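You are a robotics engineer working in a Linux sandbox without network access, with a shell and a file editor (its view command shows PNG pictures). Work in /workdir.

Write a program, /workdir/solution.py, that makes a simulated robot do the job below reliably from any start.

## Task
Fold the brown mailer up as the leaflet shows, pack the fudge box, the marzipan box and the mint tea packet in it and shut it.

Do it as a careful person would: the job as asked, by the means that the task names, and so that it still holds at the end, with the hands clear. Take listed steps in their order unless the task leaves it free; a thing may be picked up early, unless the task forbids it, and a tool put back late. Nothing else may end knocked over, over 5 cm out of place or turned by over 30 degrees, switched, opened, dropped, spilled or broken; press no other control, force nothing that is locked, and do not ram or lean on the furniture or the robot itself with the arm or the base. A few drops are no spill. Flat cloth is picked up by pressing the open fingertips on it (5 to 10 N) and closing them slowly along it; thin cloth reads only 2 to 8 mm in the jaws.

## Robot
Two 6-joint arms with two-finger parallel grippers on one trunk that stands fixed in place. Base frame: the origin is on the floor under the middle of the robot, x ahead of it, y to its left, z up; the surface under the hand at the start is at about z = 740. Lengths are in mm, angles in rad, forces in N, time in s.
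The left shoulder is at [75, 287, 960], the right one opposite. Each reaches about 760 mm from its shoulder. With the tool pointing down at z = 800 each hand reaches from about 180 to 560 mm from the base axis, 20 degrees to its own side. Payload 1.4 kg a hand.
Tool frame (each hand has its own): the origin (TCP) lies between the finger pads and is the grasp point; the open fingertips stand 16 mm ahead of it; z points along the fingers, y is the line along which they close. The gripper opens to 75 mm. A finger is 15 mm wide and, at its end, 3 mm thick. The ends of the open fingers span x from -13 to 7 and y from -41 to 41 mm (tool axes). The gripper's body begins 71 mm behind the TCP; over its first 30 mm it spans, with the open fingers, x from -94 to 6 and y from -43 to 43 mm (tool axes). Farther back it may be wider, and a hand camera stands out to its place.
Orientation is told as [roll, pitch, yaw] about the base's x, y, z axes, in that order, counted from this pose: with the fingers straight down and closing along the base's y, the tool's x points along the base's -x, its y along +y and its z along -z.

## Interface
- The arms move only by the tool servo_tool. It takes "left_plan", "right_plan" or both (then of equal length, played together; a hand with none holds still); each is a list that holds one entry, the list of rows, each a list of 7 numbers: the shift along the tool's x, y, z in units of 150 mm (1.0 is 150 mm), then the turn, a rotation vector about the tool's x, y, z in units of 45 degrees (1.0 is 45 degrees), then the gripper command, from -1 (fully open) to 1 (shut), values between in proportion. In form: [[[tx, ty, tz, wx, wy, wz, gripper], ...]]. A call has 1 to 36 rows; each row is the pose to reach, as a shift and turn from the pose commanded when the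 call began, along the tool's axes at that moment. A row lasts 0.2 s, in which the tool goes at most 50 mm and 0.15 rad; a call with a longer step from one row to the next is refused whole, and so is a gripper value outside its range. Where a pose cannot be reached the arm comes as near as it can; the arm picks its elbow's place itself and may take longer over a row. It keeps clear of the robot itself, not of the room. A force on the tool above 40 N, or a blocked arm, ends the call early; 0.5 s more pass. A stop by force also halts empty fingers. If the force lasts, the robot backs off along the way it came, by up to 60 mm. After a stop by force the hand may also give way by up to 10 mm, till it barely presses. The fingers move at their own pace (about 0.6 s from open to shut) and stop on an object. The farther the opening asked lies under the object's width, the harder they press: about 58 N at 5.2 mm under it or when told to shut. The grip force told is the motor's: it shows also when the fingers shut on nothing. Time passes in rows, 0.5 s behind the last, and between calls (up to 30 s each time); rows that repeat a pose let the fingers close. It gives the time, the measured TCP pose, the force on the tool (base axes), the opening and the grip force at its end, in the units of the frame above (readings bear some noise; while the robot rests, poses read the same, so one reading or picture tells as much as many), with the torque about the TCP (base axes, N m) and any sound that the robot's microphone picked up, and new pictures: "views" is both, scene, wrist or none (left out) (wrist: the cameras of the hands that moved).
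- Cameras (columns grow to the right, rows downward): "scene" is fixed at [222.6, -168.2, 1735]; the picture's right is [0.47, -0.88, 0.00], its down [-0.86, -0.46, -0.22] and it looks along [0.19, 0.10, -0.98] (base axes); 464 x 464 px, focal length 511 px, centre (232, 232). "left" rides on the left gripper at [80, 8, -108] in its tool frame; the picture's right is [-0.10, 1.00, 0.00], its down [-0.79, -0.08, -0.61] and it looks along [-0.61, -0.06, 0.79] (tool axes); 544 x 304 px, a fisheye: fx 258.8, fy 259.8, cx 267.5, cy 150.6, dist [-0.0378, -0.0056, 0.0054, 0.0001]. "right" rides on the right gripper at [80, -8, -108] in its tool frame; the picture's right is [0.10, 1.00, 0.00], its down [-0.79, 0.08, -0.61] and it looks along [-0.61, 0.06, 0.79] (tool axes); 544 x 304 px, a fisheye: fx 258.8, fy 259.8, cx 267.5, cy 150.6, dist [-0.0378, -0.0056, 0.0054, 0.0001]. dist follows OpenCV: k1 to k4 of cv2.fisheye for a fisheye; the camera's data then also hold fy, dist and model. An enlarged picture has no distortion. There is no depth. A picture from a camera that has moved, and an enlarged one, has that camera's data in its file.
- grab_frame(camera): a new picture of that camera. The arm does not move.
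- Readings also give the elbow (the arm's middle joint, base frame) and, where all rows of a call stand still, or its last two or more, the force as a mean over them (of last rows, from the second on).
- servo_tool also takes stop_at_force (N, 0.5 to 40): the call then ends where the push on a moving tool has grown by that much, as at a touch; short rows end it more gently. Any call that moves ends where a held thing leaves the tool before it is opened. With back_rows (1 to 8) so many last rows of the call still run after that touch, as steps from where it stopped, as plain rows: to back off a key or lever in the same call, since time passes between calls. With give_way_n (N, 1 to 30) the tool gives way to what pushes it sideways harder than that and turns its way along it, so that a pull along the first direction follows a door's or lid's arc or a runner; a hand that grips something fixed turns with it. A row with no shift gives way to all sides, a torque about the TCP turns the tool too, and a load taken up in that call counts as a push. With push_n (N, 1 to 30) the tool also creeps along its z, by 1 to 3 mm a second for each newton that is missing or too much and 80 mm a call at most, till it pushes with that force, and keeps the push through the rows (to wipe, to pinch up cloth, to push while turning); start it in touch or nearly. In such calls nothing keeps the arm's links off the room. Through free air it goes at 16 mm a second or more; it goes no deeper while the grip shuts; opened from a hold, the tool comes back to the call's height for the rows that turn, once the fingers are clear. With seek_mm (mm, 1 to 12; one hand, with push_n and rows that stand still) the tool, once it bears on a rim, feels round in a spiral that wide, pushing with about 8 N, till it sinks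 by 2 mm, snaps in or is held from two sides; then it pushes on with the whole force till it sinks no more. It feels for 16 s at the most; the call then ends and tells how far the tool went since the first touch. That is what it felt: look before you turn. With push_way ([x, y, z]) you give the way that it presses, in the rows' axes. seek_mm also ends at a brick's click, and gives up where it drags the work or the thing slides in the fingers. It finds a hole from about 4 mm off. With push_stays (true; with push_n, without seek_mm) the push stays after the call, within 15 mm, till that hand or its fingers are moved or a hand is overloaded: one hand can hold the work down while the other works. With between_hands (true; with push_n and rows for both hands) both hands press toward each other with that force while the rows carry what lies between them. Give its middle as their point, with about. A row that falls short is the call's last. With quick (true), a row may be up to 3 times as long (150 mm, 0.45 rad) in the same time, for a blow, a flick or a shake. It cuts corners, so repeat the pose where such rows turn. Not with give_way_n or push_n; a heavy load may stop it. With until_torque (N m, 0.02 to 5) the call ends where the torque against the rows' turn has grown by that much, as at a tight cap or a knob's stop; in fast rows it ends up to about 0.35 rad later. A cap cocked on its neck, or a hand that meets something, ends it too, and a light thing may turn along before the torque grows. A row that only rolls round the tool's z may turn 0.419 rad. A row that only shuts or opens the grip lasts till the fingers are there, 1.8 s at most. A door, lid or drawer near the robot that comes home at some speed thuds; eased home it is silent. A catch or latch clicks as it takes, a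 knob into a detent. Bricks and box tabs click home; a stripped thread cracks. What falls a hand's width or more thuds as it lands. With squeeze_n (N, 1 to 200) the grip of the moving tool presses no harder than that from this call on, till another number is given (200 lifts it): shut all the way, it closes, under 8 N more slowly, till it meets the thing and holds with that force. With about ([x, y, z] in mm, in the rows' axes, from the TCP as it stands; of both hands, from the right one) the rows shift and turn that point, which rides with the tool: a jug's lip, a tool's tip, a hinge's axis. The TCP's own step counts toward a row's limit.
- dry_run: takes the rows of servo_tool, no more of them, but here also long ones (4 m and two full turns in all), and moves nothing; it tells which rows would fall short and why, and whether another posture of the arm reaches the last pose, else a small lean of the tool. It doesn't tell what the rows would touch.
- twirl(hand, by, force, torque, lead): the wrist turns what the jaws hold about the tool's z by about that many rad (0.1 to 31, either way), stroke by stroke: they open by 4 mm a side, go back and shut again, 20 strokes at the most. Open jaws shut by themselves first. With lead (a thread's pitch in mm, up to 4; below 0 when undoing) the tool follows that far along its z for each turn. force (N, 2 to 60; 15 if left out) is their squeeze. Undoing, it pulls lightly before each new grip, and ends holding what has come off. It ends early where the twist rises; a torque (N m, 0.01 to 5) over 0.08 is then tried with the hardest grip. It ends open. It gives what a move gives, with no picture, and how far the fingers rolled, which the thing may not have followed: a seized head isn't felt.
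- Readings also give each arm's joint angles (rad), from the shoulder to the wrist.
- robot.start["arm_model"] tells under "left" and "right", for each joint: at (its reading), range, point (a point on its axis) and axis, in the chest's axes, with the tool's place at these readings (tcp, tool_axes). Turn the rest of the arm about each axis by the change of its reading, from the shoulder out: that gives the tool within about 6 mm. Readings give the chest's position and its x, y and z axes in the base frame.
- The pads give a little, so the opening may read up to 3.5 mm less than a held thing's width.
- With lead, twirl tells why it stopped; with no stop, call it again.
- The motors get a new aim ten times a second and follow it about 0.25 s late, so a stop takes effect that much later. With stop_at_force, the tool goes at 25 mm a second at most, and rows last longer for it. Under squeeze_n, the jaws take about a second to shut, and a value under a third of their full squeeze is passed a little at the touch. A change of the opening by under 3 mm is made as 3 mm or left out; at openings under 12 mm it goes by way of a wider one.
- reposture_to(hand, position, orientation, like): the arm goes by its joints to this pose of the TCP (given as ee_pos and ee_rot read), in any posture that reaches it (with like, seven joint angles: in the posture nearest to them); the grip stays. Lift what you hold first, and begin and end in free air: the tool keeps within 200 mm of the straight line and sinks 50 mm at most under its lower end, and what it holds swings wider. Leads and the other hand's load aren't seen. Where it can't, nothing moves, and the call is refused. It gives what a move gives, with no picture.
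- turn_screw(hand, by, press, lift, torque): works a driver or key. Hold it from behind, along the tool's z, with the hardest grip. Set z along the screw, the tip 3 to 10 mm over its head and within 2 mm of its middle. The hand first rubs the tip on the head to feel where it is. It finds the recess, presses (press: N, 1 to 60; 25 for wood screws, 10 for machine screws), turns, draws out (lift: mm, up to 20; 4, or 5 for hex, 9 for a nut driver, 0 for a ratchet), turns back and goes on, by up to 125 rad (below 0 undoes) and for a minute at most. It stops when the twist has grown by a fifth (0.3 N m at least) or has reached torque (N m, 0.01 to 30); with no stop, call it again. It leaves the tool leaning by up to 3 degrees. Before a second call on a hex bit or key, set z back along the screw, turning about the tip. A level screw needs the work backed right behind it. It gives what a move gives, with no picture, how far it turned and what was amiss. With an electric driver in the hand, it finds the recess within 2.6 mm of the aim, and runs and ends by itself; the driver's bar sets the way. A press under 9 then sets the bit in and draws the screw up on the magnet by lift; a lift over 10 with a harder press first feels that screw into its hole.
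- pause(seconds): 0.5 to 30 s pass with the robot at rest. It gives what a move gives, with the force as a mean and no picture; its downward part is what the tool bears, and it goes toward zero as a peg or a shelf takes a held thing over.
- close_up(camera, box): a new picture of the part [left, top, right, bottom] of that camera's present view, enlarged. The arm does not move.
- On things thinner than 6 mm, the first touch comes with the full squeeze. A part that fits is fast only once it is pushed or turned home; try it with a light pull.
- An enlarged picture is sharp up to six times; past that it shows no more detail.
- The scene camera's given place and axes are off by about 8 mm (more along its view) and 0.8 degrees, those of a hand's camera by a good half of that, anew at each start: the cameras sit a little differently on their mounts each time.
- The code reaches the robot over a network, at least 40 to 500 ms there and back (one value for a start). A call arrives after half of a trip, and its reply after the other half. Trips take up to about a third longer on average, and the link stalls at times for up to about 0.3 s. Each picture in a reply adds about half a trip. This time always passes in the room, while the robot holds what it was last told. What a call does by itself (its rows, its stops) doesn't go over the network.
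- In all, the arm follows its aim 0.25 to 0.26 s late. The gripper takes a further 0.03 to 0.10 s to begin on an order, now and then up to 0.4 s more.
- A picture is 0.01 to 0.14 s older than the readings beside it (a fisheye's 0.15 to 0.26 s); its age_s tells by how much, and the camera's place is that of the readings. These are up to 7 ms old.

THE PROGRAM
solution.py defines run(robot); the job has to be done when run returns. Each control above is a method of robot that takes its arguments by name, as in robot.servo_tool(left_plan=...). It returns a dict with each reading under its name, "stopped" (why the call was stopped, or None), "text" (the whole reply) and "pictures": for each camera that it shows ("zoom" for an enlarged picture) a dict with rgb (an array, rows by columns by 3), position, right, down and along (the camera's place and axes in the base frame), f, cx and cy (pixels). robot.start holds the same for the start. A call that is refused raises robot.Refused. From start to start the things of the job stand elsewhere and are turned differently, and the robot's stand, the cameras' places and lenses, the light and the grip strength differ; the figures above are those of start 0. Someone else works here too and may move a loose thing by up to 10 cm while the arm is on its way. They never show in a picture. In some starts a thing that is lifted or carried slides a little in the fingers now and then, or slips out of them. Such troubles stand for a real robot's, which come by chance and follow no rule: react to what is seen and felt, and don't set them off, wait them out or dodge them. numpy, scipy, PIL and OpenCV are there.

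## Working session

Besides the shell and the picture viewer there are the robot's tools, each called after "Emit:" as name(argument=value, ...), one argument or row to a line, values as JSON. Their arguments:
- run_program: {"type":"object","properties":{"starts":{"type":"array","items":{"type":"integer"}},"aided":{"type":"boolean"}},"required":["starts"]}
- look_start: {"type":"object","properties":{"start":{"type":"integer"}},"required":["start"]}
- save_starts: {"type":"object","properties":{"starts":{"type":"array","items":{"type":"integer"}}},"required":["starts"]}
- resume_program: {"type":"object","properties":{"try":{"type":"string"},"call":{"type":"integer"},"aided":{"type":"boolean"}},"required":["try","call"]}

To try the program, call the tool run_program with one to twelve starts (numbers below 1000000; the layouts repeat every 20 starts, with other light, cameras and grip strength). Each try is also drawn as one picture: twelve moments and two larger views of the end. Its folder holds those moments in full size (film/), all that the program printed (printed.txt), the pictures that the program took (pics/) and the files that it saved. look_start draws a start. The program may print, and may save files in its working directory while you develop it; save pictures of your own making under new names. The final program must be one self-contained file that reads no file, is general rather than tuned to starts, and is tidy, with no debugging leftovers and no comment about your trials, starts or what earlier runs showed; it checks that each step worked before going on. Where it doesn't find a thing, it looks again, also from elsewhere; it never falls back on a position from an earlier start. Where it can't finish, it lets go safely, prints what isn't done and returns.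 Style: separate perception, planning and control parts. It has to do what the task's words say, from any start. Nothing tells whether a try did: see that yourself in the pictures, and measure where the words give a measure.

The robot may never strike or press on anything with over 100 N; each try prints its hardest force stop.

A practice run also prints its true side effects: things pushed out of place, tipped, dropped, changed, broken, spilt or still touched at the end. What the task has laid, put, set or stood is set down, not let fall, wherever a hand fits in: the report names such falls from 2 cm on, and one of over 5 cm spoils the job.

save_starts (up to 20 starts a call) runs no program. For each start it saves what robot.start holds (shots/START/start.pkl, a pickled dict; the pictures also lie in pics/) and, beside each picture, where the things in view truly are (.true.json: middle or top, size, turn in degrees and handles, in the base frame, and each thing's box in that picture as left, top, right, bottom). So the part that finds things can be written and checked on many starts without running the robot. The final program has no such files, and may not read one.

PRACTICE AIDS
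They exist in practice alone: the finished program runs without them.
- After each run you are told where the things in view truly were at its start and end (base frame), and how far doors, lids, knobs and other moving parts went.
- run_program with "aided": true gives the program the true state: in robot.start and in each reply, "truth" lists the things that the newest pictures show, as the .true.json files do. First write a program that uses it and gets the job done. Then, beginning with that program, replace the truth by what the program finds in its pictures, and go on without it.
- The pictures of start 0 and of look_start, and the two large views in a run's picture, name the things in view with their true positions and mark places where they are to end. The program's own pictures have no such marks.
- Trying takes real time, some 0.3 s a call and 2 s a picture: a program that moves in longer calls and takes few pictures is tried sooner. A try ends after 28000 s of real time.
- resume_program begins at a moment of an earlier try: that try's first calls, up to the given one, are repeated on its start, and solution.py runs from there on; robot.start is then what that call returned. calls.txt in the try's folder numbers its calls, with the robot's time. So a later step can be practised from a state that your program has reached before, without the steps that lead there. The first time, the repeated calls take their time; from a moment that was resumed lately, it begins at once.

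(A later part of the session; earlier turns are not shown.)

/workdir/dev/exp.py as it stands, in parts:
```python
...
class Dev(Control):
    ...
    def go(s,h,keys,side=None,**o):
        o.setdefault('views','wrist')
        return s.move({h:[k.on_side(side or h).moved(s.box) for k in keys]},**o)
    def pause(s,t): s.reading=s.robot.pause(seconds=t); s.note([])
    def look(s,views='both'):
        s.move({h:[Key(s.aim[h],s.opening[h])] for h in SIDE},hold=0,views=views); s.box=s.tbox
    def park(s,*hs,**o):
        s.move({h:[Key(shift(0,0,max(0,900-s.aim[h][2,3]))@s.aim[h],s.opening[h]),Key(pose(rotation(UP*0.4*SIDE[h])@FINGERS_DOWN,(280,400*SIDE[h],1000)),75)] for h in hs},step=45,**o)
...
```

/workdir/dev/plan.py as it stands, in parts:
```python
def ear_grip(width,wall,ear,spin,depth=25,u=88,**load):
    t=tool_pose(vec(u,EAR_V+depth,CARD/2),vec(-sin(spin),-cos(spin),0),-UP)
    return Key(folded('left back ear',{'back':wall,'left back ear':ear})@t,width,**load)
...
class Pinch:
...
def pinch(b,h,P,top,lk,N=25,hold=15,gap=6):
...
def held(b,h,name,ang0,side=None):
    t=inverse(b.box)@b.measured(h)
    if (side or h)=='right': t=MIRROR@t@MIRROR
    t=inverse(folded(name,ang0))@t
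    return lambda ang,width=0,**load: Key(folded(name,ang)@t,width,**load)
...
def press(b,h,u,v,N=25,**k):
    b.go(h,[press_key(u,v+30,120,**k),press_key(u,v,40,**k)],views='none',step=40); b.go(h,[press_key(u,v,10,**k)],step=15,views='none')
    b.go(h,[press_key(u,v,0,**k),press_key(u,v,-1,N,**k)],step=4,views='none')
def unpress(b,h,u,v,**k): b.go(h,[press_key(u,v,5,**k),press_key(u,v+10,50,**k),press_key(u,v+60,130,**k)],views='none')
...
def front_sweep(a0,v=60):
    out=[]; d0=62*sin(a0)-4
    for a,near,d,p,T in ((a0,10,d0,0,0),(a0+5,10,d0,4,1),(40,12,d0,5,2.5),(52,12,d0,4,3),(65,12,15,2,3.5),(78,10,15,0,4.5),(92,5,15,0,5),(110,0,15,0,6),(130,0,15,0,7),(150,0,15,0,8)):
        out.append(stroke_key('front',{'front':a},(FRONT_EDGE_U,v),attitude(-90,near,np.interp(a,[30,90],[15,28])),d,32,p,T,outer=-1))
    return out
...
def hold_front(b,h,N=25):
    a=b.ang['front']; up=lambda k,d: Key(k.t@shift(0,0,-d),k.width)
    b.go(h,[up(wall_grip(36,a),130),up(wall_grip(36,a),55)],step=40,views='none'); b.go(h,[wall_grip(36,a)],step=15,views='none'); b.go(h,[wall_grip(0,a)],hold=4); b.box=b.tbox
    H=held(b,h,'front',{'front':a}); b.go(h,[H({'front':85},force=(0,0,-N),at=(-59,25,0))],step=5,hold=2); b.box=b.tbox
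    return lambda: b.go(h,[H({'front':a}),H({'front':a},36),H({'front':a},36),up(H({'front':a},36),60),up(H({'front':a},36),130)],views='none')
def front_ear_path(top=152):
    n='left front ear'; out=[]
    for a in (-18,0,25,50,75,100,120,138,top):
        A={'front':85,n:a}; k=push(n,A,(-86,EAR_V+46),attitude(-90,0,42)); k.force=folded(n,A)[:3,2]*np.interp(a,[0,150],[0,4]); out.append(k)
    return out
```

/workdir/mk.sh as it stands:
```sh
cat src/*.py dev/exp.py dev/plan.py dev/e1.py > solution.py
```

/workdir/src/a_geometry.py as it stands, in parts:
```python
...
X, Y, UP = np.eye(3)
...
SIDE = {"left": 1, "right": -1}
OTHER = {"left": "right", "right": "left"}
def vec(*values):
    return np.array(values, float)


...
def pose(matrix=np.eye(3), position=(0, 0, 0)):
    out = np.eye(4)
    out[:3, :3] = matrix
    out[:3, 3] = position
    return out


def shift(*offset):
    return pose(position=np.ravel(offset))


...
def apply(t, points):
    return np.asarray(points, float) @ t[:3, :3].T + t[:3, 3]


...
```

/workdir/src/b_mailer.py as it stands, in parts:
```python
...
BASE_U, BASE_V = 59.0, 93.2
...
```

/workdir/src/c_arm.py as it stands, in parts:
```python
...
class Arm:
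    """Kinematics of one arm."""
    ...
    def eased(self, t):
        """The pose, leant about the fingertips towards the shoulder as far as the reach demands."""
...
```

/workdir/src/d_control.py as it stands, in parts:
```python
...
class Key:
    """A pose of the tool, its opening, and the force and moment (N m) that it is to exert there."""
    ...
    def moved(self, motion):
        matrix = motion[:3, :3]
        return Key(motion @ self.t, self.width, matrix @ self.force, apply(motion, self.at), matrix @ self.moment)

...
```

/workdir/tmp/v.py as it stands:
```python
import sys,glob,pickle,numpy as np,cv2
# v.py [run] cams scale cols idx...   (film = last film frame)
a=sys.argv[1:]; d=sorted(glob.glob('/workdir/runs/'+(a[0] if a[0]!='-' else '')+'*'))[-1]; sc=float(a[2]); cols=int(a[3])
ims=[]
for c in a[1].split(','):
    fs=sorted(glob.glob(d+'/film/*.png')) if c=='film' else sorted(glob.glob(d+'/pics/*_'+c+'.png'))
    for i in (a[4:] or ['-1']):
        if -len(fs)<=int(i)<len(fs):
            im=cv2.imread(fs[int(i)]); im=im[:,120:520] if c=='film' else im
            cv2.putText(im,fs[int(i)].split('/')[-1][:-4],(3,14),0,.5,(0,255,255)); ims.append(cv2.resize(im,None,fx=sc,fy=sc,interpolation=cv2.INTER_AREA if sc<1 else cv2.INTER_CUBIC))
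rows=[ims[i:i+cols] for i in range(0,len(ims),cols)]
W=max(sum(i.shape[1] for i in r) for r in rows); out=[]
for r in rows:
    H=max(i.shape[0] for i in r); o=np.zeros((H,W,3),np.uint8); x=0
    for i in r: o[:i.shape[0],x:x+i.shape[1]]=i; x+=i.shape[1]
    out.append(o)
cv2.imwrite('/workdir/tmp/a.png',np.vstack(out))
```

Emit:
resume_program(
  try="044_start5",
  call=101,
  aided=true,
)

```text
start 5: the program ran to its end; ended at 336 s after 24 calls; force stops 1, the hardest at 49 N; side effects: none; picture: runs/046_start5/film.png
truly, at the start (base frame, mm): brown mailer middle [386.0, 24.0, 741.0], turned -97.0 degrees; fudge box middle [598.0, 234.0, 749.0], turned -13.0 degrees; brown mailer inside top [390.0, 23.0, 743.0], turned -97.0 degrees; marzipan box middle [415.0, -254.0, 749.0], turned -15.0 degrees; mint tea packet middle [544.0, -218.0, 749.0], turned 103.0 degrees; waste strainer middle [361.0, 481.0, 765.0], turned -90.0 degrees; waste bowl middle [361.0, 571.0, 780.0], turned -90.0 degrees; brown mailer right inner wall middle [362.0, -169.0, 741.0], turned to 0.0 degrees (shut 90.0, open 0.0); brown mailer right front ear middle [283.0, -80.0, 741.0], turned to -0.0 degrees (shut 90.0, open 0.0); brown mailer right wall top middle [366.0, -135.0, 741.0], turned to 0.0 degrees (shut 90.0, open 0.0); brown mailer right outer wall middle [370.0, -100.0, 741.0], turned to -0.0 degrees (shut 90.0, open 0.0); thumb screw middle [451.0, 481.0, 779.0], turned -90.0 degrees; brown mailer right back ear middle [460.0, -103.0, 741.0], turned to 0.0 degrees (shut 90.0, open 0.0); waste gasket middle [451.0, 571.0, 765.0], turned -90.0 degrees; brown mailer front wall middle [297.0, 35.0, 741.0], turned to 0.0 degrees (shut 90.0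, open 0.0); long slat middle [461.0, -353.0, 770.0], turned -180.0 degrees
truly, at the end (base frame, mm): brown mailer middle [362.0, 44.0, 742.0], turned -99.0 degrees; fudge box middle [598.0, 234.0, 749.0], turned -13.0 degrees; brown mailer inside top [366.0, 43.0, 743.0], turned -99.0 degrees; marzipan box middle [415.0, -254.0, 749.0], turned -15.0 degrees; mint tea packet middle [544.0, -218.0, 749.0], turned 103.0 degrees; brown mailer left back ear middle [448.0, 123.0, 779.0], turned to 86.1 degrees (shut 90.0, open 0.0); brown mailer left front ear middle [335.0, 136.0, 777.0], turned to 94.8 degrees (shut 90.0, open 0.0); brown mailer left outer wall middle [381.0, 167.0, 742.0], turned to 0.0 degrees (shut 90.0, open 0.0); brown mailer left lid wing middle [542.0, 123.0, 800.0], turned to 0.1 degrees (shut 90.0, open 0.0); brown mailer left wall top middle [387.0, 202.0, 742.0], turned to -0.0 degrees (shut 90.0, open 0.0); brown mailer back wall middle [448.0, 30.0, 757.0], turned to 29.0 degrees (shut 90.0, open 0.0); brown mailer left inner wall middle [392.0, 235.0, 742.0], turned to -0.0 degrees (shut 90.0, open 0.0); brown mailer lid middle [525.0, 18.0, 800.0], turned to -0.3 degrees (shut 90.0, open 0.0); brown mailer front wall middle [296.0, 54.0, 772.0], turned to 75.9 degrees (shut 90.0, open 0.0); brown mailer right back ear middle [420.0, -57.0, 779.0], turned to 87.6 degrees (shut 90.0, open 0.0); brown mailer tuck flap middle [599.0, 7.0, 840.0], turned to 0.0 degrees (shut 90.0, open 0.0)
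truly, parts that move: brown mailer right inner wall turns from 90 (shut) to 0 (open) degrees: 0 at the start, 0 to 0 on the way, -0 at the end; brown mailer right front ear turns from 90 (shut) to 0 (open) degrees: -0 at the start, -0 to 95.3 on the way, 95 at the end; brown mailer right wall top turns from 90 (shut) to 0 (open) degrees: 0 at the start, 0 to 0 on the way, -0 at the end; brown mailer right outer wall turns from 90 (shut) to 0 (open) degrees: -0 at the start, -0 to 0.2 on the way, 0.2 at the end; brown mailer right back ear turns from 90 (shut) to 0 (open) degrees: 0 at the start, 0 to 87.9 on the way, 87.6 at the end; brown mailer front wall turns from 90 (shut) to 0 (open) degrees: 0 at the start, 0 to 76.6 on the way, 75.9 at the end; brown mailer left front ear turns from 90 (shut) to 0 (open) degrees: 95.3 at the start, 94.8 to 95.3 on the way, 94.8 at the end; brown mailer left outer wall turns from 90 (shut) to 0 (open) degrees: 0 at the start, 0 to 0.6 on the way, 0 at the end
```

```bash
cd /workdir && ./lg "" 170; python3 tmp/v.py - film,left,right 0.9 3
```

```text
resume 0.6 044_
102 L[-91 86 136] r1 F[0 -1 -4] w36/0 R[-14 -126 101] r1 F[0 0 -2] w0/40 M[366 25 742]-8 t0
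103 R[-25 -432 243] r1 F[-4 1 -3] w75/0 M[366 25 742]-8 t0
104 L[99 96 80] r0 F[4 -1 1] w30/0 M[366 25 742]-8 t0
105 L[92 93 33] r0 F[-11 4 2] w30/0 M[366 25 742]-8 t0
106 L[94 92 33] r0 F[-9 3 2] w2/52 M[366 26 742]-8 t0
107 L[54 93 44] r7 F[-3 0 20] w2/52 Lbe=88 M[349 31 741]-8 t0 back=36
108 M[349 31 741]-8 t0
109 L[78 94 39] r1 F[-7 2 1] w2/52 M[350 33 753]-8 t9 back=15
110 L[62 95 97] r1 F[4 -2 -2] w30/0 Lbe=86 M[349 33 756]-8 t14
111 L[93 97 88] r1 F[-11 3 -1] w30/0 M[349 33 756]-8 t14
112 L[84 95 41] r1 F[1 1 3] w30/0 M[349 33 756]-8 t14
113 L[84 94 40] r1 F[-5 2 2] w2/52 M[348 39 757]-8 t15
114 L[40 91 41] r7 F[-9 0 25] w2/52 Lbe=90 M[340 41 742]-9 t0 back=50
115 M[340 41 742]-9 t0
116 L[89 88 47] r4 F[-3 1 5] w2/52 M[367 35 742]-8 t1 back=22
117 L[62 92 100] r1 F[1 0 -4] w30/0 Lbe=86 M[367 35 742]-8 t0
118 L[86 97 92] r1 F[-9 2 -0] w30/0 M[367 35 742]-8 t0
119 L[79 96 44] r1 F[-8 3 2] w30/0 M[367 35 742]-8 t0
120 L[79 95 43] r1 F[-10 3 1] w2/52 M[367 40 743]-8 t1
121 L[41 92 46] r0 F[-1 0 4] w2/52 stopped in row 9 (left hand): the force on the tool passed its limit at 49 Lbe=91 M[358 46 741]-10 t0 back=65 {'stopped in row 9 (le':
122 M[357 46 741]-10 t0
123 L[66 91 44] r1 F[-1 1 19] w2/51 M[362 44 742]-9 t0 back=36
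124 L[49 94 93] r4 F[0 0 -2] w30/0 Lbe=86 M[362 44 742]-9 t0 back=29
125 L[52 92 93] r4 F[1 0 -2] w30/0 R[-11 -451 243] r0 F[0 0 -1] w75/0 M[362 44 742]-9 t0
```

View /workdir/tmp/a.png

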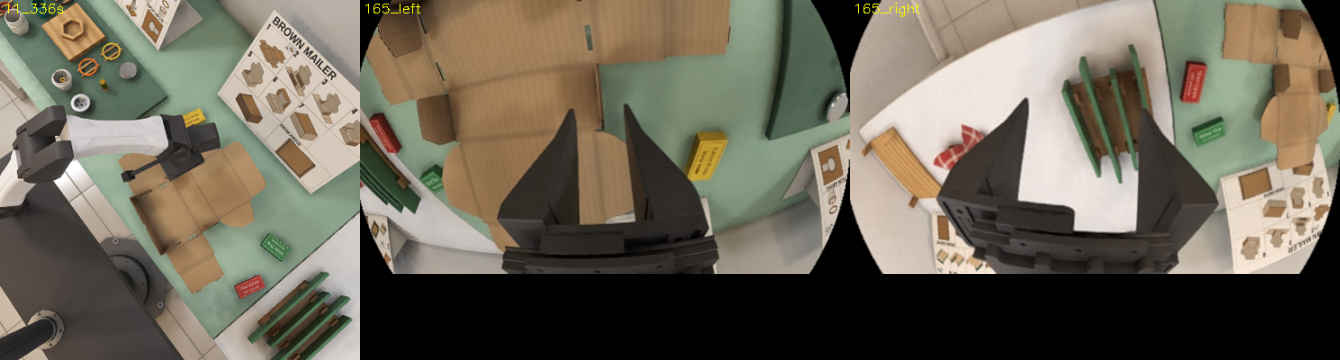

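```bash
cd /workdir && cat >> dev/plan.py <<'E'
def pivot_back(b,h,away=6,near=38,u=82,depth=30,sq=22,N=28):
    n='left back ear'; a=b.ang[h+' back ear']
    def E(w,back=0):
        k=ear_grip(w,0,a,away,depth=depth,u=u); k.t=k.t@shift(0,0,-back); return k
    b.go(h,[E(30,90),E(30,50)],views='none'); b.go(h,[E(30)],step=12,views='none'); b.go(h,[E(0)],hold=4); b.box=b.tbox
    H=held(b,h,n,{n:a}); pad=vec(0,0,5)
    def K(t,rot,N,M,Hf=0,w=0):
        p=apply(H({'back':t,n:88}).t,pad); R=H({'back':rot,n:88}).t[:3,:3]
        return Key(pose(R,p-R@pad),w,force=(-Hf,0,-N),at=p,moment=(0,-M,0))
    top=away+near
    b.go(h,[K(0,0,8,0),K(12,15,10,.2),K(25,30,14,.4),K(36,top,20,.5)])
    b.go(h,[K(40,top,N,.3,4)],squeeze_n=sq,hold=3)
    for t in (55,70,90): b.go(h,[K(t,top,N,.2,4 if t<80 else 0)],step=6)
    b.go(h,[K(90,top,N,0)],squeeze_n=200,hold=3)
    return K,top
E
cat > dev/e1.py <<'E'
def main(b):
    b.look(); b.park('right'); h='left'
    K,top=pivot_back(b,h)
    b.look()
E
sh mk.sh
```

```text
(no output)
```

Emit:
resume_program(
  try="044_start5",
  call=101,
  aided=true,
)

```text
start 5: the program ran to its end; ended at 297 s after 12 calls; force stops 0; side effects: gift box left front ear is still touched; gift box left back ear is still touched; picture: runs/047_start5/film.png
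truly, at the start (base frame, mm): brown mailer middle [386.0, 24.0, 741.0], turned -97.0 degrees; fudge box middle [598.0, 234.0, 749.0], turned -13.0 degrees; brown mailer inside top [390.0, 23.0, 743.0], turned -97.0 degrees; marzipan box middle [415.0, -254.0, 749.0], turned -15.0 degrees; mint tea packet middle [544.0, -218.0, 749.0], turned 103.0 degrees; waste strainer middle [361.0, 481.0, 765.0], turned -90.0 degrees; waste bowl middle [361.0, 571.0, 780.0], turned -90.0 degrees; brown mailer right inner wall middle [362.0, -169.0, 741.0], turned to 0.0 degrees (shut 90.0, open 0.0); brown mailer right front ear middle [283.0, -80.0, 741.0], turned to -0.0 degrees (shut 90.0, open 0.0); brown mailer right wall top middle [366.0, -135.0, 741.0], turned to 0.0 degrees (shut 90.0, open 0.0); brown mailer right outer wall middle [370.0, -100.0, 741.0], turned to -0.0 degrees (shut 90.0, open 0.0); thumb screw middle [451.0, 481.0, 779.0], turned -90.0 degrees; brown mailer right back ear middle [460.0, -103.0, 741.0], turned to 0.0 degrees (shut 90.0, open 0.0); waste gasket middle [451.0, 571.0, 765.0], turned -90.0 degrees; brown mailer front wall middle [297.0, 35.0, 741.0], turned to 0.0 degrees (shut 90.0, open 0.0); long slat middle [461.0, -353.0, 770.0], turned -180.0 degrees
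truly, at the end (base frame, mm): brown mailer middle [310.0, 41.0, 742.0], turned -98.0 degrees; fudge box middle [598.0, 234.0, 749.0], turned -13.0 degrees; brown mailer inside top [314.0, 41.0, 744.0], turned -98.0 degrees; marzipan box middle [415.0, -254.0, 749.0], turned -15.0 degrees; mint tea packet middle [544.0, -218.0, 749.0], turned 103.0 degrees; brown mailer left back ear middle [411.0, 117.0, 768.0], turned to 90.1 degrees (shut 90.0, open 0.0); brown mailer left outer wall middle [328.0, 165.0, 743.0], turned to 0.8 degrees (shut 90.0, open 0.0); brown mailer back wall middle [400.0, 28.0, 741.0], turned to 0.6 degrees (shut 90.0, open 0.0); brown mailer left lid wing middle [504.0, 119.0, 742.0], turned to 0.3 degrees (shut 90.0, open 0.0); brown mailer left wall top middle [333.0, 199.0, 743.0], turned to 0.0 degrees (shut 90.0, open 0.0); brown mailer left front ear middle [283.0, 132.0, 778.0], turned to 98.1 degrees (shut 90.0, open 0.0); brown mailer left inner wall middle [338.0, 233.0, 744.0], turned to 0.0 degrees (shut 90.0, open 0.0); brown mailer lid middle [487.0, 15.0, 742.0], turned to 0.1 degrees (shut 90.0, open 0.0); brown mailer front wall middle [245.0, 51.0, 773.0], turned to 77.2 degrees (shut 90.0, open 0.0); brown mailer right back ear middle [385.0, -62.0, 768.0], turned to 87.8 degrees (shut 90.0, open 0.0); brown mailer tuck flap middle [572.0, 2.0, 742.0], turned to -0.0 degrees (shut 90.0, open 0.0)
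truly, parts that move: brown mailer right inner wall turns from 90 (shut) to 0 (open) degrees: 0 at the start, 0 to 0 on the way, -0 at the end; brown mailer right front ear turns from 90 (shut) to 0 (open) degrees: -0 at the start, -0 to 95.3 on the way, 95.3 at the end; brown mailer right wall top turns from 90 (shut) to 0 (open) degrees: 0 at the start, 0 to 0 on the way, -0 at the end; brown mailer right outer wall turns from 90 (shut) to 0 (open) degrees: -0 at the start, -0 to 0.2 on the way, 0.2 at the end; brown mailer right back ear turns from 90 (shut) to 0 (open) degrees: 0 at the start, 0 to 87.9 on the way, 87.8 at the end; brown mailer front wall turns from 90 (shut) to 0 (open) degrees: 0 at the start, 0 to 77.3 on the way, 77.2 at the end; brown mailer left front ear turns from 90 (shut) to 0 (open) degrees: 95.3 at the start, 95.2 to 98.1 on the way, 98.1 at the end; brown mailer left outer wall turns from 90 (shut) to 0 (open) degrees: 0 at the start, 0 to 1.1 on the way, 0.8 at the end
```

```bash
cd /workdir && ./lg "" 170; python3 tmp/v.py - film,left,right 0.9 3
```

```text
resume 0.6 044_
102 L[-91 86 136] r1 F[0 -1 -4] w36/0 R[-14 -126 101] r1 F[0 0 -2] w0/40 M[366 25 742]-8 t0
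103 R[-25 -432 243] r1 F[-5 1 -3] w75/0 M[366 25 742]-8 t0
104 L[88 95 80] r0 F[1 0 1] w30/0 M[366 25 742]-8 t0
105 L[82 93 32] r0 F[-1 1 3] w30/0 M[366 25 742]-8 t0
106 L[83 92 31] r0 F[-10 2 2] w2/52 M[366 26 742]-8 t0
107 L[52 93 32] r7 F[-2 1 22] w2/51 Lbe=89 M[343 33 742]-8 t0 back=20
108 L[49 93 28] r16 F[7 -1 17] w2/22 M[343 33 742]-8 t0 back=16
109 L[30 95 21] r14 F[4 0 16] w3/24 M[313 41 745]-9 t4 back=6
110 L[27 96 19] r15 F[7 1 20] w2/22 Lfe=98 M[310 42 746]-9 t4 back=4
111 L[26 97 14] r14 F[3 2 24] w2/22 M[310 41 742]-8 t0 back=0
112 L[26 97 14] r15 F[-3 3 23] w2/52 M[310 41 742]-8 t1
113 L[26 97 14] r15 F[-1 3 23] w2/52 R[-25 -434 243] r0 F[-2 0 -1] w75/0 M[310 41 742]-8 t1
```

View /workdir/tmp/a.png

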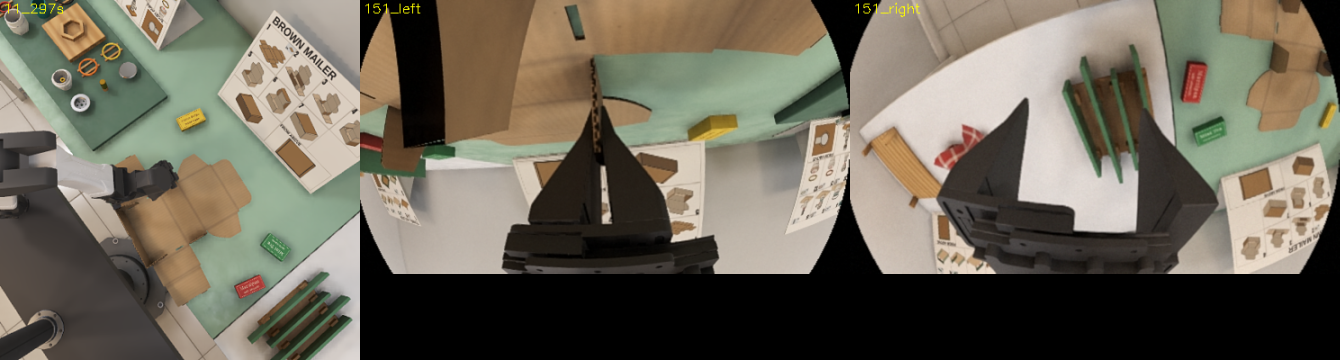

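```bash
cd /workdir && python3 - <<'E'
s=open('dev/plan.py').read()
s=s[:s.index('def pivot_back')]+'''def pivot_back(b,h,away=6,near=46,u=78,depth=33,sq=25,N=26):
    n='left back ear'; a=b.ang[h+' back ear']
    def E(w,back=0):
        k=ear_grip(w,0,a,away,depth=depth,u=u); k.t=k.t@shift(0,0,-back); return k
    b.go(h,[E(30,90),E(30,50)],views='none'); b.go(h,[E(30)],step=12,views='none'); b.go(h,[E(0)],hold=4); b.box=b.tbox
    H=held(b,h,n,{n:a}); pad=vec(0,0,5)
    def K(t,rot,N,M,Hf=0,w=0,up=0):
        p=apply(H({'back':t,n:88}).t,pad)+UP*up; R=H({'back':rot,n:88}).t[:3,:3]
        return Key(pose(R,p-R@pad),w,force=(-Hf,0,-N),at=p,moment=(0,-M,0))
    top=away+near
    b.go(h,[K(0,0,0,0,up=6),K(13,15,2,.2,up=6),K(26,30,3,.3,up=6)])
    b.go(h,[K(top-6,top,4,.4,up=6)],hold=5)
    b.go(h,[K(top-4,top,N,.3,2)],hold=3,step=4)
    b.go(h,[K(top+5,top,N,.2,2)],squeeze_n=sq,hold=3)
    for t,r in ((70,top-5),(90,away+33)): b.go(h,[K(t,r,N,.1,2 if t<80 else 0)],step=6)
    b.go(h,[K(90,away+33,N,0)],squeeze_n=200,hold=3)
    return K,top
'''
open('dev/plan.py','w').write(s)
E
sh mk.sh
```

```text
(no output)
```

Emit:
resume_program(
  try="044_start5",
  call=101,
  aided=true,
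)

```text
start 5: the program ran to its end; ended at 304 s after 13 calls; force stops 0; side effects: gift box left back ear is still touched; picture: runs/048_start5/film.png
truly, at the start (base frame, mm): brown mailer middle [386.0, 24.0, 741.0], turned -97.0 degrees; fudge box middle [598.0, 234.0, 749.0], turned -13.0 degrees; brown mailer inside top [390.0, 23.0, 743.0], turned -97.0 degrees; marzipan box middle [415.0, -254.0, 749.0], turned -15.0 degrees; mint tea packet middle [544.0, -218.0, 749.0], turned 103.0 degrees; waste strainer middle [361.0, 481.0, 765.0], turned -90.0 degrees; waste bowl middle [361.0, 571.0, 780.0], turned -90.0 degrees; brown mailer right inner wall middle [362.0, -169.0, 741.0], turned to 0.0 degrees (shut 90.0, open 0.0); brown mailer right front ear middle [283.0, -80.0, 741.0], turned to -0.0 degrees (shut 90.0, open 0.0); brown mailer right wall top middle [366.0, -135.0, 741.0], turned to 0.0 degrees (shut 90.0, open 0.0); brown mailer right outer wall middle [370.0, -100.0, 741.0], turned to -0.0 degrees (shut 90.0, open 0.0); thumb screw middle [451.0, 481.0, 779.0], turned -90.0 degrees; brown mailer right back ear middle [460.0, -103.0, 741.0], turned to 0.0 degrees (shut 90.0, open 0.0); waste gasket middle [451.0, 571.0, 765.0], turned -90.0 degrees; brown mailer front wall middle [297.0, 35.0, 741.0], turned to 0.0 degrees (shut 90.0, open 0.0); long slat middle [461.0, -353.0, 770.0], turned -180.0 degrees
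truly, at the end (base frame, mm): brown mailer middle [361.0, 28.0, 742.0], turned -98.0 degrees; fudge box middle [598.0, 234.0, 749.0], turned -13.0 degrees; brown mailer inside top [365.0, 28.0, 743.0], turned -98.0 degrees; marzipan box middle [415.0, -254.0, 749.0], turned -15.0 degrees; mint tea packet middle [544.0, -218.0, 749.0], turned 103.0 degrees; brown mailer left back ear middle [439.0, 108.0, 781.0], turned to 89.4 degrees (shut 90.0, open 0.0); brown mailer left outer wall middle [378.0, 152.0, 742.0], turned to 0.1 degrees (shut 90.0, open 0.0); brown mailer left front ear middle [333.0, 120.0, 777.0], turned to 95.2 degrees (shut 90.0, open 0.0); brown mailer left wall top middle [383.0, 186.0, 742.0], turned to 0.1 degrees (shut 90.0, open 0.0); brown mailer back wall middle [444.0, 17.0, 761.0], turned to 38.1 degrees (shut 90.0, open 0.0); brown mailer left lid wing middle [529.0, 111.0, 816.0], turned to 0.1 degrees (shut 90.0, open 0.0); brown mailer left inner wall middle [388.0, 220.0, 742.0], turned to 0.0 degrees (shut 90.0, open 0.0); brown mailer lid middle [514.0, 7.0, 816.0], turned to -0.1 degrees (shut 90.0, open 0.0); brown mailer front wall middle [295.0, 37.0, 772.0], turned to 76.2 degrees (shut 90.0, open 0.0); brown mailer right back ear middle [415.0, -71.0, 781.0], turned to 87.8 degrees (shut 90.0, open 0.0); brown mailer right front ear middle [309.0, -53.0, 777.0], turned to 95.2 degrees (shut 90.0, open 0.0)
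truly, parts that move: brown mailer right inner wall turns from 90 (shut) to 0 (open) degrees: 0 at the start, 0 to 0 on the way, -0 at the end; brown mailer right front ear turns from 90 (shut) to 0 (open) degrees: -0 at the start, -0 to 95.3 on the way, 95.2 at the end; brown mailer right wall top turns from 90 (shut) to 0 (open) degrees: 0 at the start, 0 to 0 on the way, -0 at the end; brown mailer right outer wall turns from 90 (shut) to 0 (open) degrees: -0 at the start, -0 to 0.2 on the way, 0.2 at the end; brown mailer right back ear turns from 90 (shut) to 0 (open) degrees: 0 at the start, 0 to 87.9 on the way, 87.8 at the end; brown mailer front wall turns from 90 (shut) to 0 (open) degrees: 0 at the start, 0 to 76.6 on the way, 76.2 at the end; brown mailer left front ear turns from 90 (shut) to 0 (open) degrees: 95.3 at the start, 95.2 to 95.3 on the way, 95.2 at the end; brown mailer left outer wall turns from 90 (shut) to 0 (open) degrees: 0 at the start, 0 to 0.1 on the way, 0.1 at the end
```

```bash
cd /workdir && ./lg "" 170
```

```text
resume 0.6 044_
102 L[-91 86 136] r1 F[0 -1 -4] w36/0 R[-14 -126 101] r1 F[0 0 -2] w0/40 M[366 25 742]-8 t0
103 R[-25 -432 243] r1 F[-5 1 -3] w75/0 M[366 25 742]-8 t0
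104 L[82 96 83] r0 F[2 0 1] w30/0 M[366 25 742]-8 t0
105 L[79 93 35] r0 F[-1 1 3] w30/0 M[366 25 742]-8 t0
106 L[79 92 35] r0 F[-5 2 4] w2/52 M[366 25 742]-8 t0
107 L[43 95 40] r5 F[1 -2 3] w2/52 Lbe=89 M[343 34 742]-9 t0 back=24
108 L[44 92 39] r1 F[-4 2 4] w2/52 M[360 29 741]-9 t0 back=50
109 L[34 96 28] r14 F[-11 1 37] w2/52 M[360 29 742]-9 t0
110 L[33 95 27] r16 F[-4 1 29] w2/27 M[360 29 742]-9 t0
111 L[34 96 27] r17 F[-5 1 31] w2/28 M[360 29 742]-9 t0 back=49
112 L[43 95 22] r17 F[-3 1 29] w2/23 M[361 29 742]-8 t0 back=38
113 L[43 95 22] r18 F[1 -1 30] w2/53 M[361 28 742]-8 t0
114 L[43 94 22] r18 F[1 0 31] w2/51 R[-25 -433 243] r0 F[-1 -1 1] w75/0 M[361 28 742]-8 t0
```

```bash
cd /workdir
python3 - <<'E'
s=open('dev/plan.py').read()
s=s[:s.index('def pivot_back')]+'''def back_stroke(b,h,away=6,near=46):
    n='left back ear'; a=b.ang[h+' back ear']; t0=b.ang.get('back',0); end=min(93,t0+away+near)
    def E(w,back=0):
        k=ear_grip(w,t0,a,min(t0+away,44),depth=30,u=88); k.t=k.t@shift(0,0,-back); return k
    b.go(h,[E(30,90),E(30,50)],views='none'); b.go(h,[E(30)],step=12,views='none'); b.go(h,[E(0)],hold=4); b.box=b.tbox
    H=held(b,h,n,{'back':t0,n:a})
    K=lambda t,up=6,w=0: H({'back':t,n:88},w,force=(0,0,-3),at=(59,85,0),moment=(0,-.008*(t-t0),0)).moved(shift(0,0,up))
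    b.go(h,[K(t) for t in np.linspace(t0,end,5)],hold=30)
    return K,end
def back_free(b,h,K,end):
    r=.62*(end-12)+8; k=K(r,1,30); b.go(h,[K((r+end)/2),K(r,1),k,k,k,Key(k.t@shift(0,0,-60),30)]); b.box=b.tbox
'''
open('dev/plan.py','w').write(s)
E
cat > dev/e1.py <<'E'
def main(b):
    b.look(); b.park('right'); h='left'
    for i in range(3):
        K,end=back_stroke(b,h,near=50 if i==0 else 46); back_free(b,h,K,end)
    b.look()
E
sh mk.sh
```

```text
(no output)
```

Emit:
resume_program(
  try="044_start5",
  call=101,
  aided=true,
)

```text
start 5: the program ran to its end; ended at 336 s after 21 calls; force stops 0; side effects: none; picture: runs/049_start5/film.png
truly, at the start (base frame, mm): brown mailer middle [386.0, 24.0, 741.0], turned -97.0 degrees; fudge box middle [598.0, 234.0, 749.0], turned -13.0 degrees; brown mailer inside top [390.0, 23.0, 743.0], turned -97.0 degrees; marzipan box middle [415.0, -254.0, 749.0], turned -15.0 degrees; mint tea packet middle [544.0, -218.0, 749.0], turned 103.0 degrees; waste strainer middle [361.0, 481.0, 765.0], turned -90.0 degrees; waste bowl middle [361.0, 571.0, 780.0], turned -90.0 degrees; brown mailer right inner wall middle [362.0, -169.0, 741.0], turned to 0.0 degrees (shut 90.0, open 0.0); brown mailer right front ear middle [283.0, -80.0, 741.0], turned to -0.0 degrees (shut 90.0, open 0.0); brown mailer right wall top middle [366.0, -135.0, 741.0], turned to 0.0 degrees (shut 90.0, open 0.0); brown mailer right outer wall middle [370.0, -100.0, 741.0], turned to -0.0 degrees (shut 90.0, open 0.0); thumb screw middle [451.0, 481.0, 779.0], turned -90.0 degrees; brown mailer right back ear middle [460.0, -103.0, 741.0], turned to 0.0 degrees (shut 90.0, open 0.0); waste gasket middle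 [451.0, 571.0, 765.0], turned -90.0 degrees; brown mailer front wall middle [297.0, 35.0, 741.0], turned to 0.0 degrees (shut 90.0, open 0.0); long slat middle [461.0, -353.0, 770.0], turned -180.0 degrees
truly, at the end (base frame, mm): brown mailer middle [386.0, 32.0, 762.0], turned -98.0 degrees; fudge box middle [598.0, 234.0, 749.0], turned -13.0 degrees; brown mailer inside top [390.0, 31.0, 762.0], turned -98.0 degrees; marzipan box middle [415.0, -254.0, 749.0], turned -15.0 degrees; mint tea packet middle [544.0, -218.0, 749.0], turned 103.0 degrees; brown mailer left front ear middle [372.0, 123.0, 809.0], turned to 94.7 degrees (shut 90.0, open 0.0); brown mailer left outer wall middle [403.0, 156.0, 762.0], turned to 0.0 degrees (shut 90.0, open 0.0); brown mailer left back ear middle [484.0, 111.0, 768.0], turned to 86.1 degrees (shut 90.0, open 0.0); brown mailer left wall top middle [408.0, 190.0, 762.0], turned to -0.0 degrees (shut 90.0, open 0.0); brown mailer front wall middle [333.0, 39.0, 812.0], turned to 76.0 degrees (shut 90.0, open 0.0); brown mailer left inner wall middle [413.0, 224.0, 762.0], turned to -0.0 degrees (shut 90.0, open 0.0); brown mailer back wall middle [472.0, 20.0, 742.0], turned to 19.2 degrees (shut 90.0, open 0.0); brown mailer left lid wing middle [575.0, 111.0, 742.0], turned to 0.1 degrees (shut 90.0, open 0.0); brown mailer right front ear middle [347.0, -51.0, 809.0], turned to 94.9 degrees (shut 90.0, open 0.0); brown mailer lid middle [560.0, 7.0, 742.0], turned to 0.3 degrees (shut 90.0, open 0.0); brown mailer right back ear middle [458.0, -70.0, 768.0], turned to 87.6 degrees (shut 90.0, open 0.0)
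truly, parts that move: brown mailer right inner wall turns from 90 (shut) to 0 (open) degrees: 0 at the start, 0 to 0 on the way, -0 at the end; brown mailer right front ear turns from 90 (shut) to 0 (open) degrees: -0 at the start, -0 to 95.3 on the way, 94.9 at the end; brown mailer right wall top turns from 90 (shut) to 0 (open) degrees: 0 at the start, 0 to 0 on the way, -0 at the end; brown mailer right outer wall turns from 90 (shut) to 0 (open) degrees: -0 at the start, -0 to 0.2 on the way, 0.2 at the end; brown mailer right back ear turns from 90 (shut) to 0 (open) degrees: 0 at the start, 0 to 87.9 on the way, 87.6 at the end; brown mailer front wall turns from 90 (shut) to 0 (open) degrees: 0 at the start, 0 to 76.6 on the way, 76 at the end; brown mailer left front ear turns from 90 (shut) to 0 (open) degrees: 95.3 at the start, 94.7 to 95.3 on the way, 94.7 at the end; brown mailer left outer wall turns from 90 (shut) to 0 (open) degrees: 0 at the start, 0 to 0.7 on the way, 0 at the end
```

```bash
cd /workdir && ./lg "" 170
```

```text
resume 0.6 044_
102 L[-91 86 136] r1 F[0 -1 -4] w36/0 R[-14 -126 101] r1 F[0 0 -2] w0/40 M[366 25 742]-8 t0
103 R[-24 -432 242] r1 F[-4 1 -3] w75/0 M[366 25 742]-8 t0
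104 L[94 95 80] r1 F[-12 3 -0] w30/0 M[366 25 742]-8 t0
105 L[88 93 32] r0 F[-4 2 3] w30/0 M[366 25 742]-8 t0
106 L[88 92 30] r0 F[11 -2 3] w2/52 M[366 26 742]-8 t0
107 L[47 94 41] r1 F[-1 -1 5] w2/52 Lbe=90 M[340 36 741]-9 t0 back=37
108 L[47 94 41] r1 F[-2 0 6] w2/52 M[340 36 741]-9 t0
109 L[40 94 92] r1 F[5 -2 -1] w30/0 Lbe=86 M[368 27 757]-8 t15 back=15
110 L[87 98 87] r1 F[0 0 2] w30/0 M[368 27 757]-8 t15
111 L[81 95 38] r1 F[-10 2 1] w30/0 M[368 27 757]-8 t15
112 L[81 93 38] r1 F[2 1 4] w2/52 M[367 31 757]-9 t15
113 L[43 93 44] r0 F[-3 0 8] w2/52 Lbe=89 M[350 38 741]-9 t0 back=38
114 L[43 93 44] r1 F[-3 3 8] w2/52 M[350 37 741]-9 t0
115 L[43 94 97] r1 F[5 -2 -1] w30/0 Lbe=86 M[377 28 759]-8 t17 back=17
116 L[85 98 87] r1 F[0 0 2] w30/0 M[377 28 759]-8 t17
117 L[79 95 38] r1 F[-8 2 1] w30/0 M[377 28 759]-8 t17
118 L[80 95 38] r1 F[-11 3 1] w2/52 M[377 33 759]-9 t17
119 L[42 93 44] r0 F[-2 1 7] w2/52 Lbe=89 M[363 38 741]-9 t0 back=42
120 L[42 93 44] r0 F[-2 1 7] w2/52 M[363 38 741]-9 t0
121 L[43 95 96] r1 F[5 -1 -2] w30/0 Lbe=86 M[386 32 762]-8 t19 back=19
122 L[35 94 96] r1 F[4 -1 -2] w30/0 R[-44 -443 242] r0 F[-1 0 0] w75/0 M[386 32 762]-8 t19
```

```bash
cd /workdir
python3 - <<'E'
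s=open('dev/plan.py').read()
s=s[:s.index('def back_stroke')]+'''def down(b,h): return list(b.aim[h][:3,:3].T@-UP)
def back_stroke(b,h,away=6,near=46,N=18):
    n='left back ear'; a=b.ang[h+' back ear']; t0=b.ang.get('back',0); end=min(93,t0+away+near)
    def E(w,back=0):
        k=ear_grip(w,t0,a,min(t0+away,44),depth=33,u=78+t0*.15); k.t=k.t@shift(0,0,-back); return k
    b.go(h,[E(30,90),E(30,50)],views='none'); b.go(h,[E(30)],step=12,views='none'); b.go(h,[E(0)],hold=4); b.box=b.tbox
    H=held(b,h,n,{'back':t0,n:a})
    K=lambda t,up=0,w=0,N=3: H({'back':t,n:88},w,force=(0,0,-N),at=(59,85,0),moment=(0,-.009*(t-t0),0)).moved(shift(0,0,up))
    if t0<30: b.go(h,[K(t,6) for t in np.linspace(t0,36,3)])
    t1=max(t0,36); b.go(h,[K(t1+3,0,N=N)],step=4)
    b.go(h,[K(t,N=N) for t in np.linspace(t1+6,end,5)],step=4,hold=2,push_n=N,push_way=down(b,h)); b.pause(5)
    return K,end
def back_free(b,h,K,end):
    r=.62*(end-12)+8; k=K(r,1,30); b.go(h,[K((r+end)/2,N=10),K(r,1),k,k,k,Key(k.t@shift(0,0,-60),30)]); b.box=b.tbox
'''
open('dev/plan.py','w').write(s)
E
sh mk.sh
```

```text
(no output)
```

Emit:
resume_program(
  try="044_start5",
  call=101,
  aided=true,
)

```text
start 5: the program ran to its end; ended at 352 s after 27 calls; force stops 0; side effects: none; picture: runs/050_start5/film.png
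truly, at the start (base frame, mm): brown mailer middle [386.0, 24.0, 741.0], turned -97.0 degrees; fudge box middle [598.0, 234.0, 749.0], turned -13.0 degrees; brown mailer inside top [390.0, 23.0, 743.0], turned -97.0 degrees; marzipan box middle [415.0, -254.0, 749.0], turned -15.0 degrees; mint tea packet middle [544.0, -218.0, 749.0], turned 103.0 degrees; waste strainer middle [361.0, 481.0, 765.0], turned -90.0 degrees; waste bowl middle [361.0, 571.0, 780.0], turned -90.0 degrees; brown mailer right inner wall middle [362.0, -169.0, 741.0], turned to 0.0 degrees (shut 90.0, open 0.0); brown mailer right front ear middle [283.0, -80.0, 741.0], turned to -0.0 degrees (shut 90.0, open 0.0); brown mailer right wall top middle [366.0, -135.0, 741.0], turned to 0.0 degrees (shut 90.0, open 0.0); brown mailer right outer wall middle [370.0, -100.0, 741.0], turned to -0.0 degrees (shut 90.0, open 0.0); thumb screw middle [451.0, 481.0, 779.0], turned -90.0 degrees; brown mailer right back ear middle [460.0, -103.0, 741.0], turned to 0.0 degrees (shut 90.0, open 0.0); waste gasket middle [451.0, 571.0, 765.0], turned -90.0 degrees; brown mailer front wall middle [297.0, 35.0, 741.0], turned to 0.0 degrees (shut 90.0, open 0.0); long slat middle [461.0, -353.0, 770.0], turned -180.0 degrees
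truly, at the end (base frame, mm): brown mailer middle [403.0, 30.0, 767.0], turned -98.0 degrees; fudge box middle [598.0, 234.0, 749.0], turned -13.0 degrees; brown mailer inside top [408.0, 29.0, 766.0], turned -98.0 degrees; marzipan box middle [415.0, -254.0, 749.0], turned -15.0 degrees; mint tea packet middle [544.0, -218.0, 749.0], turned 103.0 degrees; brown mailer left front ear middle [393.0, 120.0, 816.0], turned to 94.9 degrees (shut 90.0, open 0.0); brown mailer left outer wall middle [420.0, 154.0, 767.0], turned to -0.0 degrees (shut 90.0, open 0.0); brown mailer left wall top middle [425.0, 188.0, 767.0], turned to 0.1 degrees (shut 90.0, open 0.0); brown mailer front wall middle [356.0, 37.0, 822.0], turned to 75.9 degrees (shut 90.0, open 0.0); brown mailer left back ear middle [499.0, 110.0, 768.0], turned to 85.8 degrees (shut 90.0, open 0.0); brown mailer left inner wall middle [430.0, 222.0, 767.0], turned to 0.1 degrees (shut 90.0, open 0.0); brown mailer back wall middle [488.0, 18.0, 742.0], turned to 24.6 degrees (shut 90.0, open 0.0); brown mailer right front ear middle [369.0, -54.0, 816.0], turned to 95.0 degrees (shut 90.0, open 0.0); brown mailer left lid wing middle [591.0, 111.0, 742.0], turned to 0.0 degrees (shut 90.0, open 0.0); brown mailer right back ear middle [474.0, -71.0, 768.0], turned to 87.7 degrees (shut 90.0, open 0.0); brown mailer lid middle [576.0, 6.0, 742.0], turned to 0.3 degrees (shut 90.0, open 0.0)
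truly, parts that move: brown mailer right inner wall turns from 90 (shut) to 0 (open) degrees: 0 at the start, 0 to 0 on the way, -0 at the end; brown mailer right front ear turns from 90 (shut) to 0 (open) degrees: -0 at the start, -0 to 95.3 on the way, 95 at the end; brown mailer right wall top turns from 90 (shut) to 0 (open) degrees: 0 at the start, 0 to 0 on the way, -0 at the end; brown mailer right outer wall turns from 90 (shut) to 0 (open) degrees: -0 at the start, -0 to 0.2 on the way, 0.2 at the end; brown mailer right back ear turns from 90 (shut) to 0 (open) degrees: 0 at the start, 0 to 87.9 on the way, 87.7 at the end; brown mailer front wall turns from 90 (shut) to 0 (open) degrees: 0 at the start, 0 to 76.6 on the way, 75.9 at the end; brown mailer left front ear turns from 90 (shut) to 0 (open) degrees: 95.3 at the start, 94.9 to 95.3 on the way, 94.9 at the end; brown mailer left outer wall turns from 90 (shut) to 0 (open) degrees: 0 at the start, 0 to 2.7 on the way, -0 at the end
```

```bash
cd /workdir && ./lg "" 200
```

```text
resume 0.6 044_
102 L[-91 86 136] r1 F[0 -1 -4] w36/0 R[-14 -126 101] r1 F[0 0 -2] w0/40 M[366 25 742]-8 t0
103 R[-25 -432 243] r1 F[-5 1 -3] w75/0 M[366 25 742]-8 t0
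104 L[82 96 83] r0 F[2 0 1] w30/0 M[366 25 742]-8 t0
105 L[79 93 35] r0 F[-1 1 3] w30/0 M[366 25 742]-8 t0
106 L[79 92 35] r0 F[-5 2 4] w2/52 M[366 25 742]-8 t0
107 L[43 94 41] r3 F[-1 -1 9] w2/52 Lbe=89 M[348 33 742]-9 t0 back=32
108 L[42 96 34] r5 F[-4 1 28] w2/52 M[354 31 741]-8 t0 back=37
109 L[31 96 33] r10 F[-8 1 24] w2/52 M[354 31 741]-8 t0 back=53
110 M[354 31 742]-9 t0
111 L[30 93 99] r1 F[4 -2 -1] w30/0 Lbe=86 M[378 28 766]-9 t24 back=24
112 L[74 98 98] r1 F[-8 2 1] w30/0 M[378 28 766]-9 t24
113 L[65 95 47] r1 F[2 1 -1] w30/0 M[378 28 766]-9 t24
114 L[66 95 47] r1 F[-5 3 -0] w2/52 M[377 33 766]-10 t24
115 L[54 92 55] r1 F[8 -2 -1] w2/52 M[370 35 759]-10 t13
116 L[47 94 46] r0 F[1 0 9] w2/52 Lbe=90 Lout=2 M[365 39 752]-9 t11
117 L[16 94 34] r10 F[-1 1 18] w2/52 Lout=1 M[364 40 742]-10 t0 back=50
118 M[364 40 742]-10 t0
119 L[28 94 109] r1 F[1 0 -4] w30/0 Lbe=86 M[392 31 767]-9 t25 back=24
120 L[71 97 100] r1 F[-12 2 -1] w30/0 M[392 31 767]-9 t25
121 L[65 96 52] r1 F[-1 0 2] w30/0 M[392 31 767]-9 t25
122 L[65 93 51] r1 F[6 -1 4] w2/52 M[392 34 767]-10 t25
123 L[48 92 61] r2 F[10 -1 -2] w2/52 M[381 36 762]-9 t15
124 L[43 93 51] r1 F[5 -1 10] w2/52 Lbe=88 Lout=3 M[378 39 753]-10 t11
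125 L[8 93 37] r10 F[-1 1 16] w2/52 Lout=1 M[376 40 742]-10 t0 back=50
126 M[376 40 742]-10 t0
127 L[23 94 114] r1 F[0 0 -3] w30/0 Lbe=86 M[403 30 767]-8 t25 back=25
128 L[14 95 114] r1 F[0 0 -3] w30/0 R[-62 -443 243] r0 F[-1 0 0] w75/0 M[403 30 767]-8 t25
```

```bash
cd /workdir && sed -n '/^def main/,$p' runs/043_start5/solution.py; ./lg 043 150
```

```text
def main(b):
    b.look(); h='right'; o='left'; b.park(h)
    pinch(b,h,FRONTP,50,0.6); b.box=b.tbox
    K=front_sweep(b.ang['front'])
    b.go(h,[K[0].moved(shift(-15,20,70))])
    press(b,o,22,62,N=30,w=40)
    b.go(h,[K[0].moved(shift(-15,0,25))],views='none'); b.go(h,[K[0].moved(shift(-14,0,0)),K[0]],step=6)
    for i,j in ((1,4),(4,7)): b.go(h,K[i:j],step=10)
    b.go(h,K[7:],step=10,hold=25)
    b.go(h,[K[-3],K[-5],K[-6].moved(shift(-5,0,0)),K[-6].moved(shift(0,40,70))]); unpress(b,o,22,62,w=40); b.box=b.tbox
resume 0.6 042_
58 L[91 119 118] r1 F[1 -1 -2] w40/0 R[77 -115 133] r1 F[1 2 -3] w60/0 M[360 28 741]-8 t0
59 R[-18 -433 243] r1 F[-4 1 -3] w75/0 M[360 28 741]-8 t0
60 R[-91 -49 61] r1 F[-3 -5 1] w75/0 M[360 28 741]-8 t0
61 R[-92 -50 13] r1 F[-1 0 3] w75/0 M[360 28 741]-8 t0
62 R[-92 -52 -1] r3 F[-6 0 23] w75/0 M[360 28 742]-8 t0
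63 R[-88 -52 -2] r4 F[-9 4 26] w67/8 M[360 28 742]-8 t0
64 R[-90 -51 5] r0 F[1 5 8] w60/14 stopped in row 6 (right hand): the force on the tool passed its limit at 40 M[363 28 741]-8 t0 front=7 {'stopped in
65 R[-78 -49 27] r13 F[5 -1 31] w59/11 M[364 28 742]-9 t0 front=57
66 R[-86 -47 33] r1 F[3 2 -3] w75/0 M[363 28 742]-9 t0 front=27
67 R[-114 -71 75] r2 F[2 5 -2] w32/0 M[363 28 742]-9 t0
68 L[21 57 46] r0 F[1 -1 3] w40/0 M[363 28 742]-9 t0
69 L[21 57 15] r0 F[-1 -1 3] w40/0 M[363 28 742]-9 t0
70 L[14 61 -3] r6 F[1 0 27] w40/0 M[363 28 741]-9 t0
71 R[-113 -54 33] r1 F[0 -5 3] w32/0 M[363 28 741]-9 t0
72 R[-101 -53 7] r2 F[-5 -4 5] w32/0 M[363 28 741]-9 t0 front=12
73 R[-80 -52 29] r4 F[-5 5 -1] w33/2 M[364 28 741]-9 t0 front=45
74 R[-38 -55 51] r3 F[-7 -3 -1] w33/2 M[365 26 741]-8 t0 front=90
75 R[-12 -54 30] r7 F[-9 -5 21] w33/4 M[365 26 741]-7 t0 front=132
76 R[-55 -87 119] r1 F[-1 0 -4] w32/0 M[365 26 741]-7 t0 front=76
77 L[22 118 131] r2 F[0 0 -3] w40/0 M[365 26 741]-7 t0
```

```bash
cd /workdir && cat >> dev/plan.py <<'E'
def fold_front(b,h):
    o=OTHER[h]; b.park(o)
    pinch(b,h,Pinch((-BASE_U,35),(-1,0),(1,0),(0,1),62),48,0.6,N=20); b.box=b.tbox
    K=front_sweep(b.ang['front'],45); hk=dict(w=36,out=22,near=5)
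    b.go(h,[K[0].moved(shift(-15,20,70))])
    press(b,o,24,42,N=30,**hk)
    b.go(h,[K[0].moved(shift(-15,0,25))],views='none'); b.go(h,[K[0].moved(shift(-14,0,0)),K[0]],step=6)
    for k in K[-3:]: k.force=k.force*1.6
    for i,j in ((1,4),(4,7)): b.go(h,K[i:j],step=10)
    b.go(h,K[7:],step=10,hold=25)
    b.go(h,[K[-3],K[-5],K[-6].moved(shift(-5,0,0)),K[-6].moved(shift(0,40,70))]); unpress(b,o,24,42,**hk); b.box=b.tbox
def fold_front_ear(b,h):
    o=OTHER[h]; b.park(h)
    free=hold_front(b,o); K=front_ear_path(); z=K[0].t[:3,2]
    b.go(h,[K[0].moved(shift(-130*z)),K[0]],step=30,views='none')
    b.go(h,K[1:6],step=12); b.go(h,K[6:],step=12,hold=25)
    b.go(h,[K[-3],K[-4].moved(shift(0,10,0)),K[-4].moved(shift(0,40,70))],step=15); free()
E
cat > dev/e1.py <<'E'
def main(b):
    b.look(); b.park('right'); h='left'
    for i in range(2):
        K,end=back_stroke(b,h,away=8,near=54); back_free(b,h,K,end)
    fold_front(b,'right')
    for h in SIDE: fold_front_ear(b,h)
    b.look()
E
sh mk.sh
```

```text
(no output)
```

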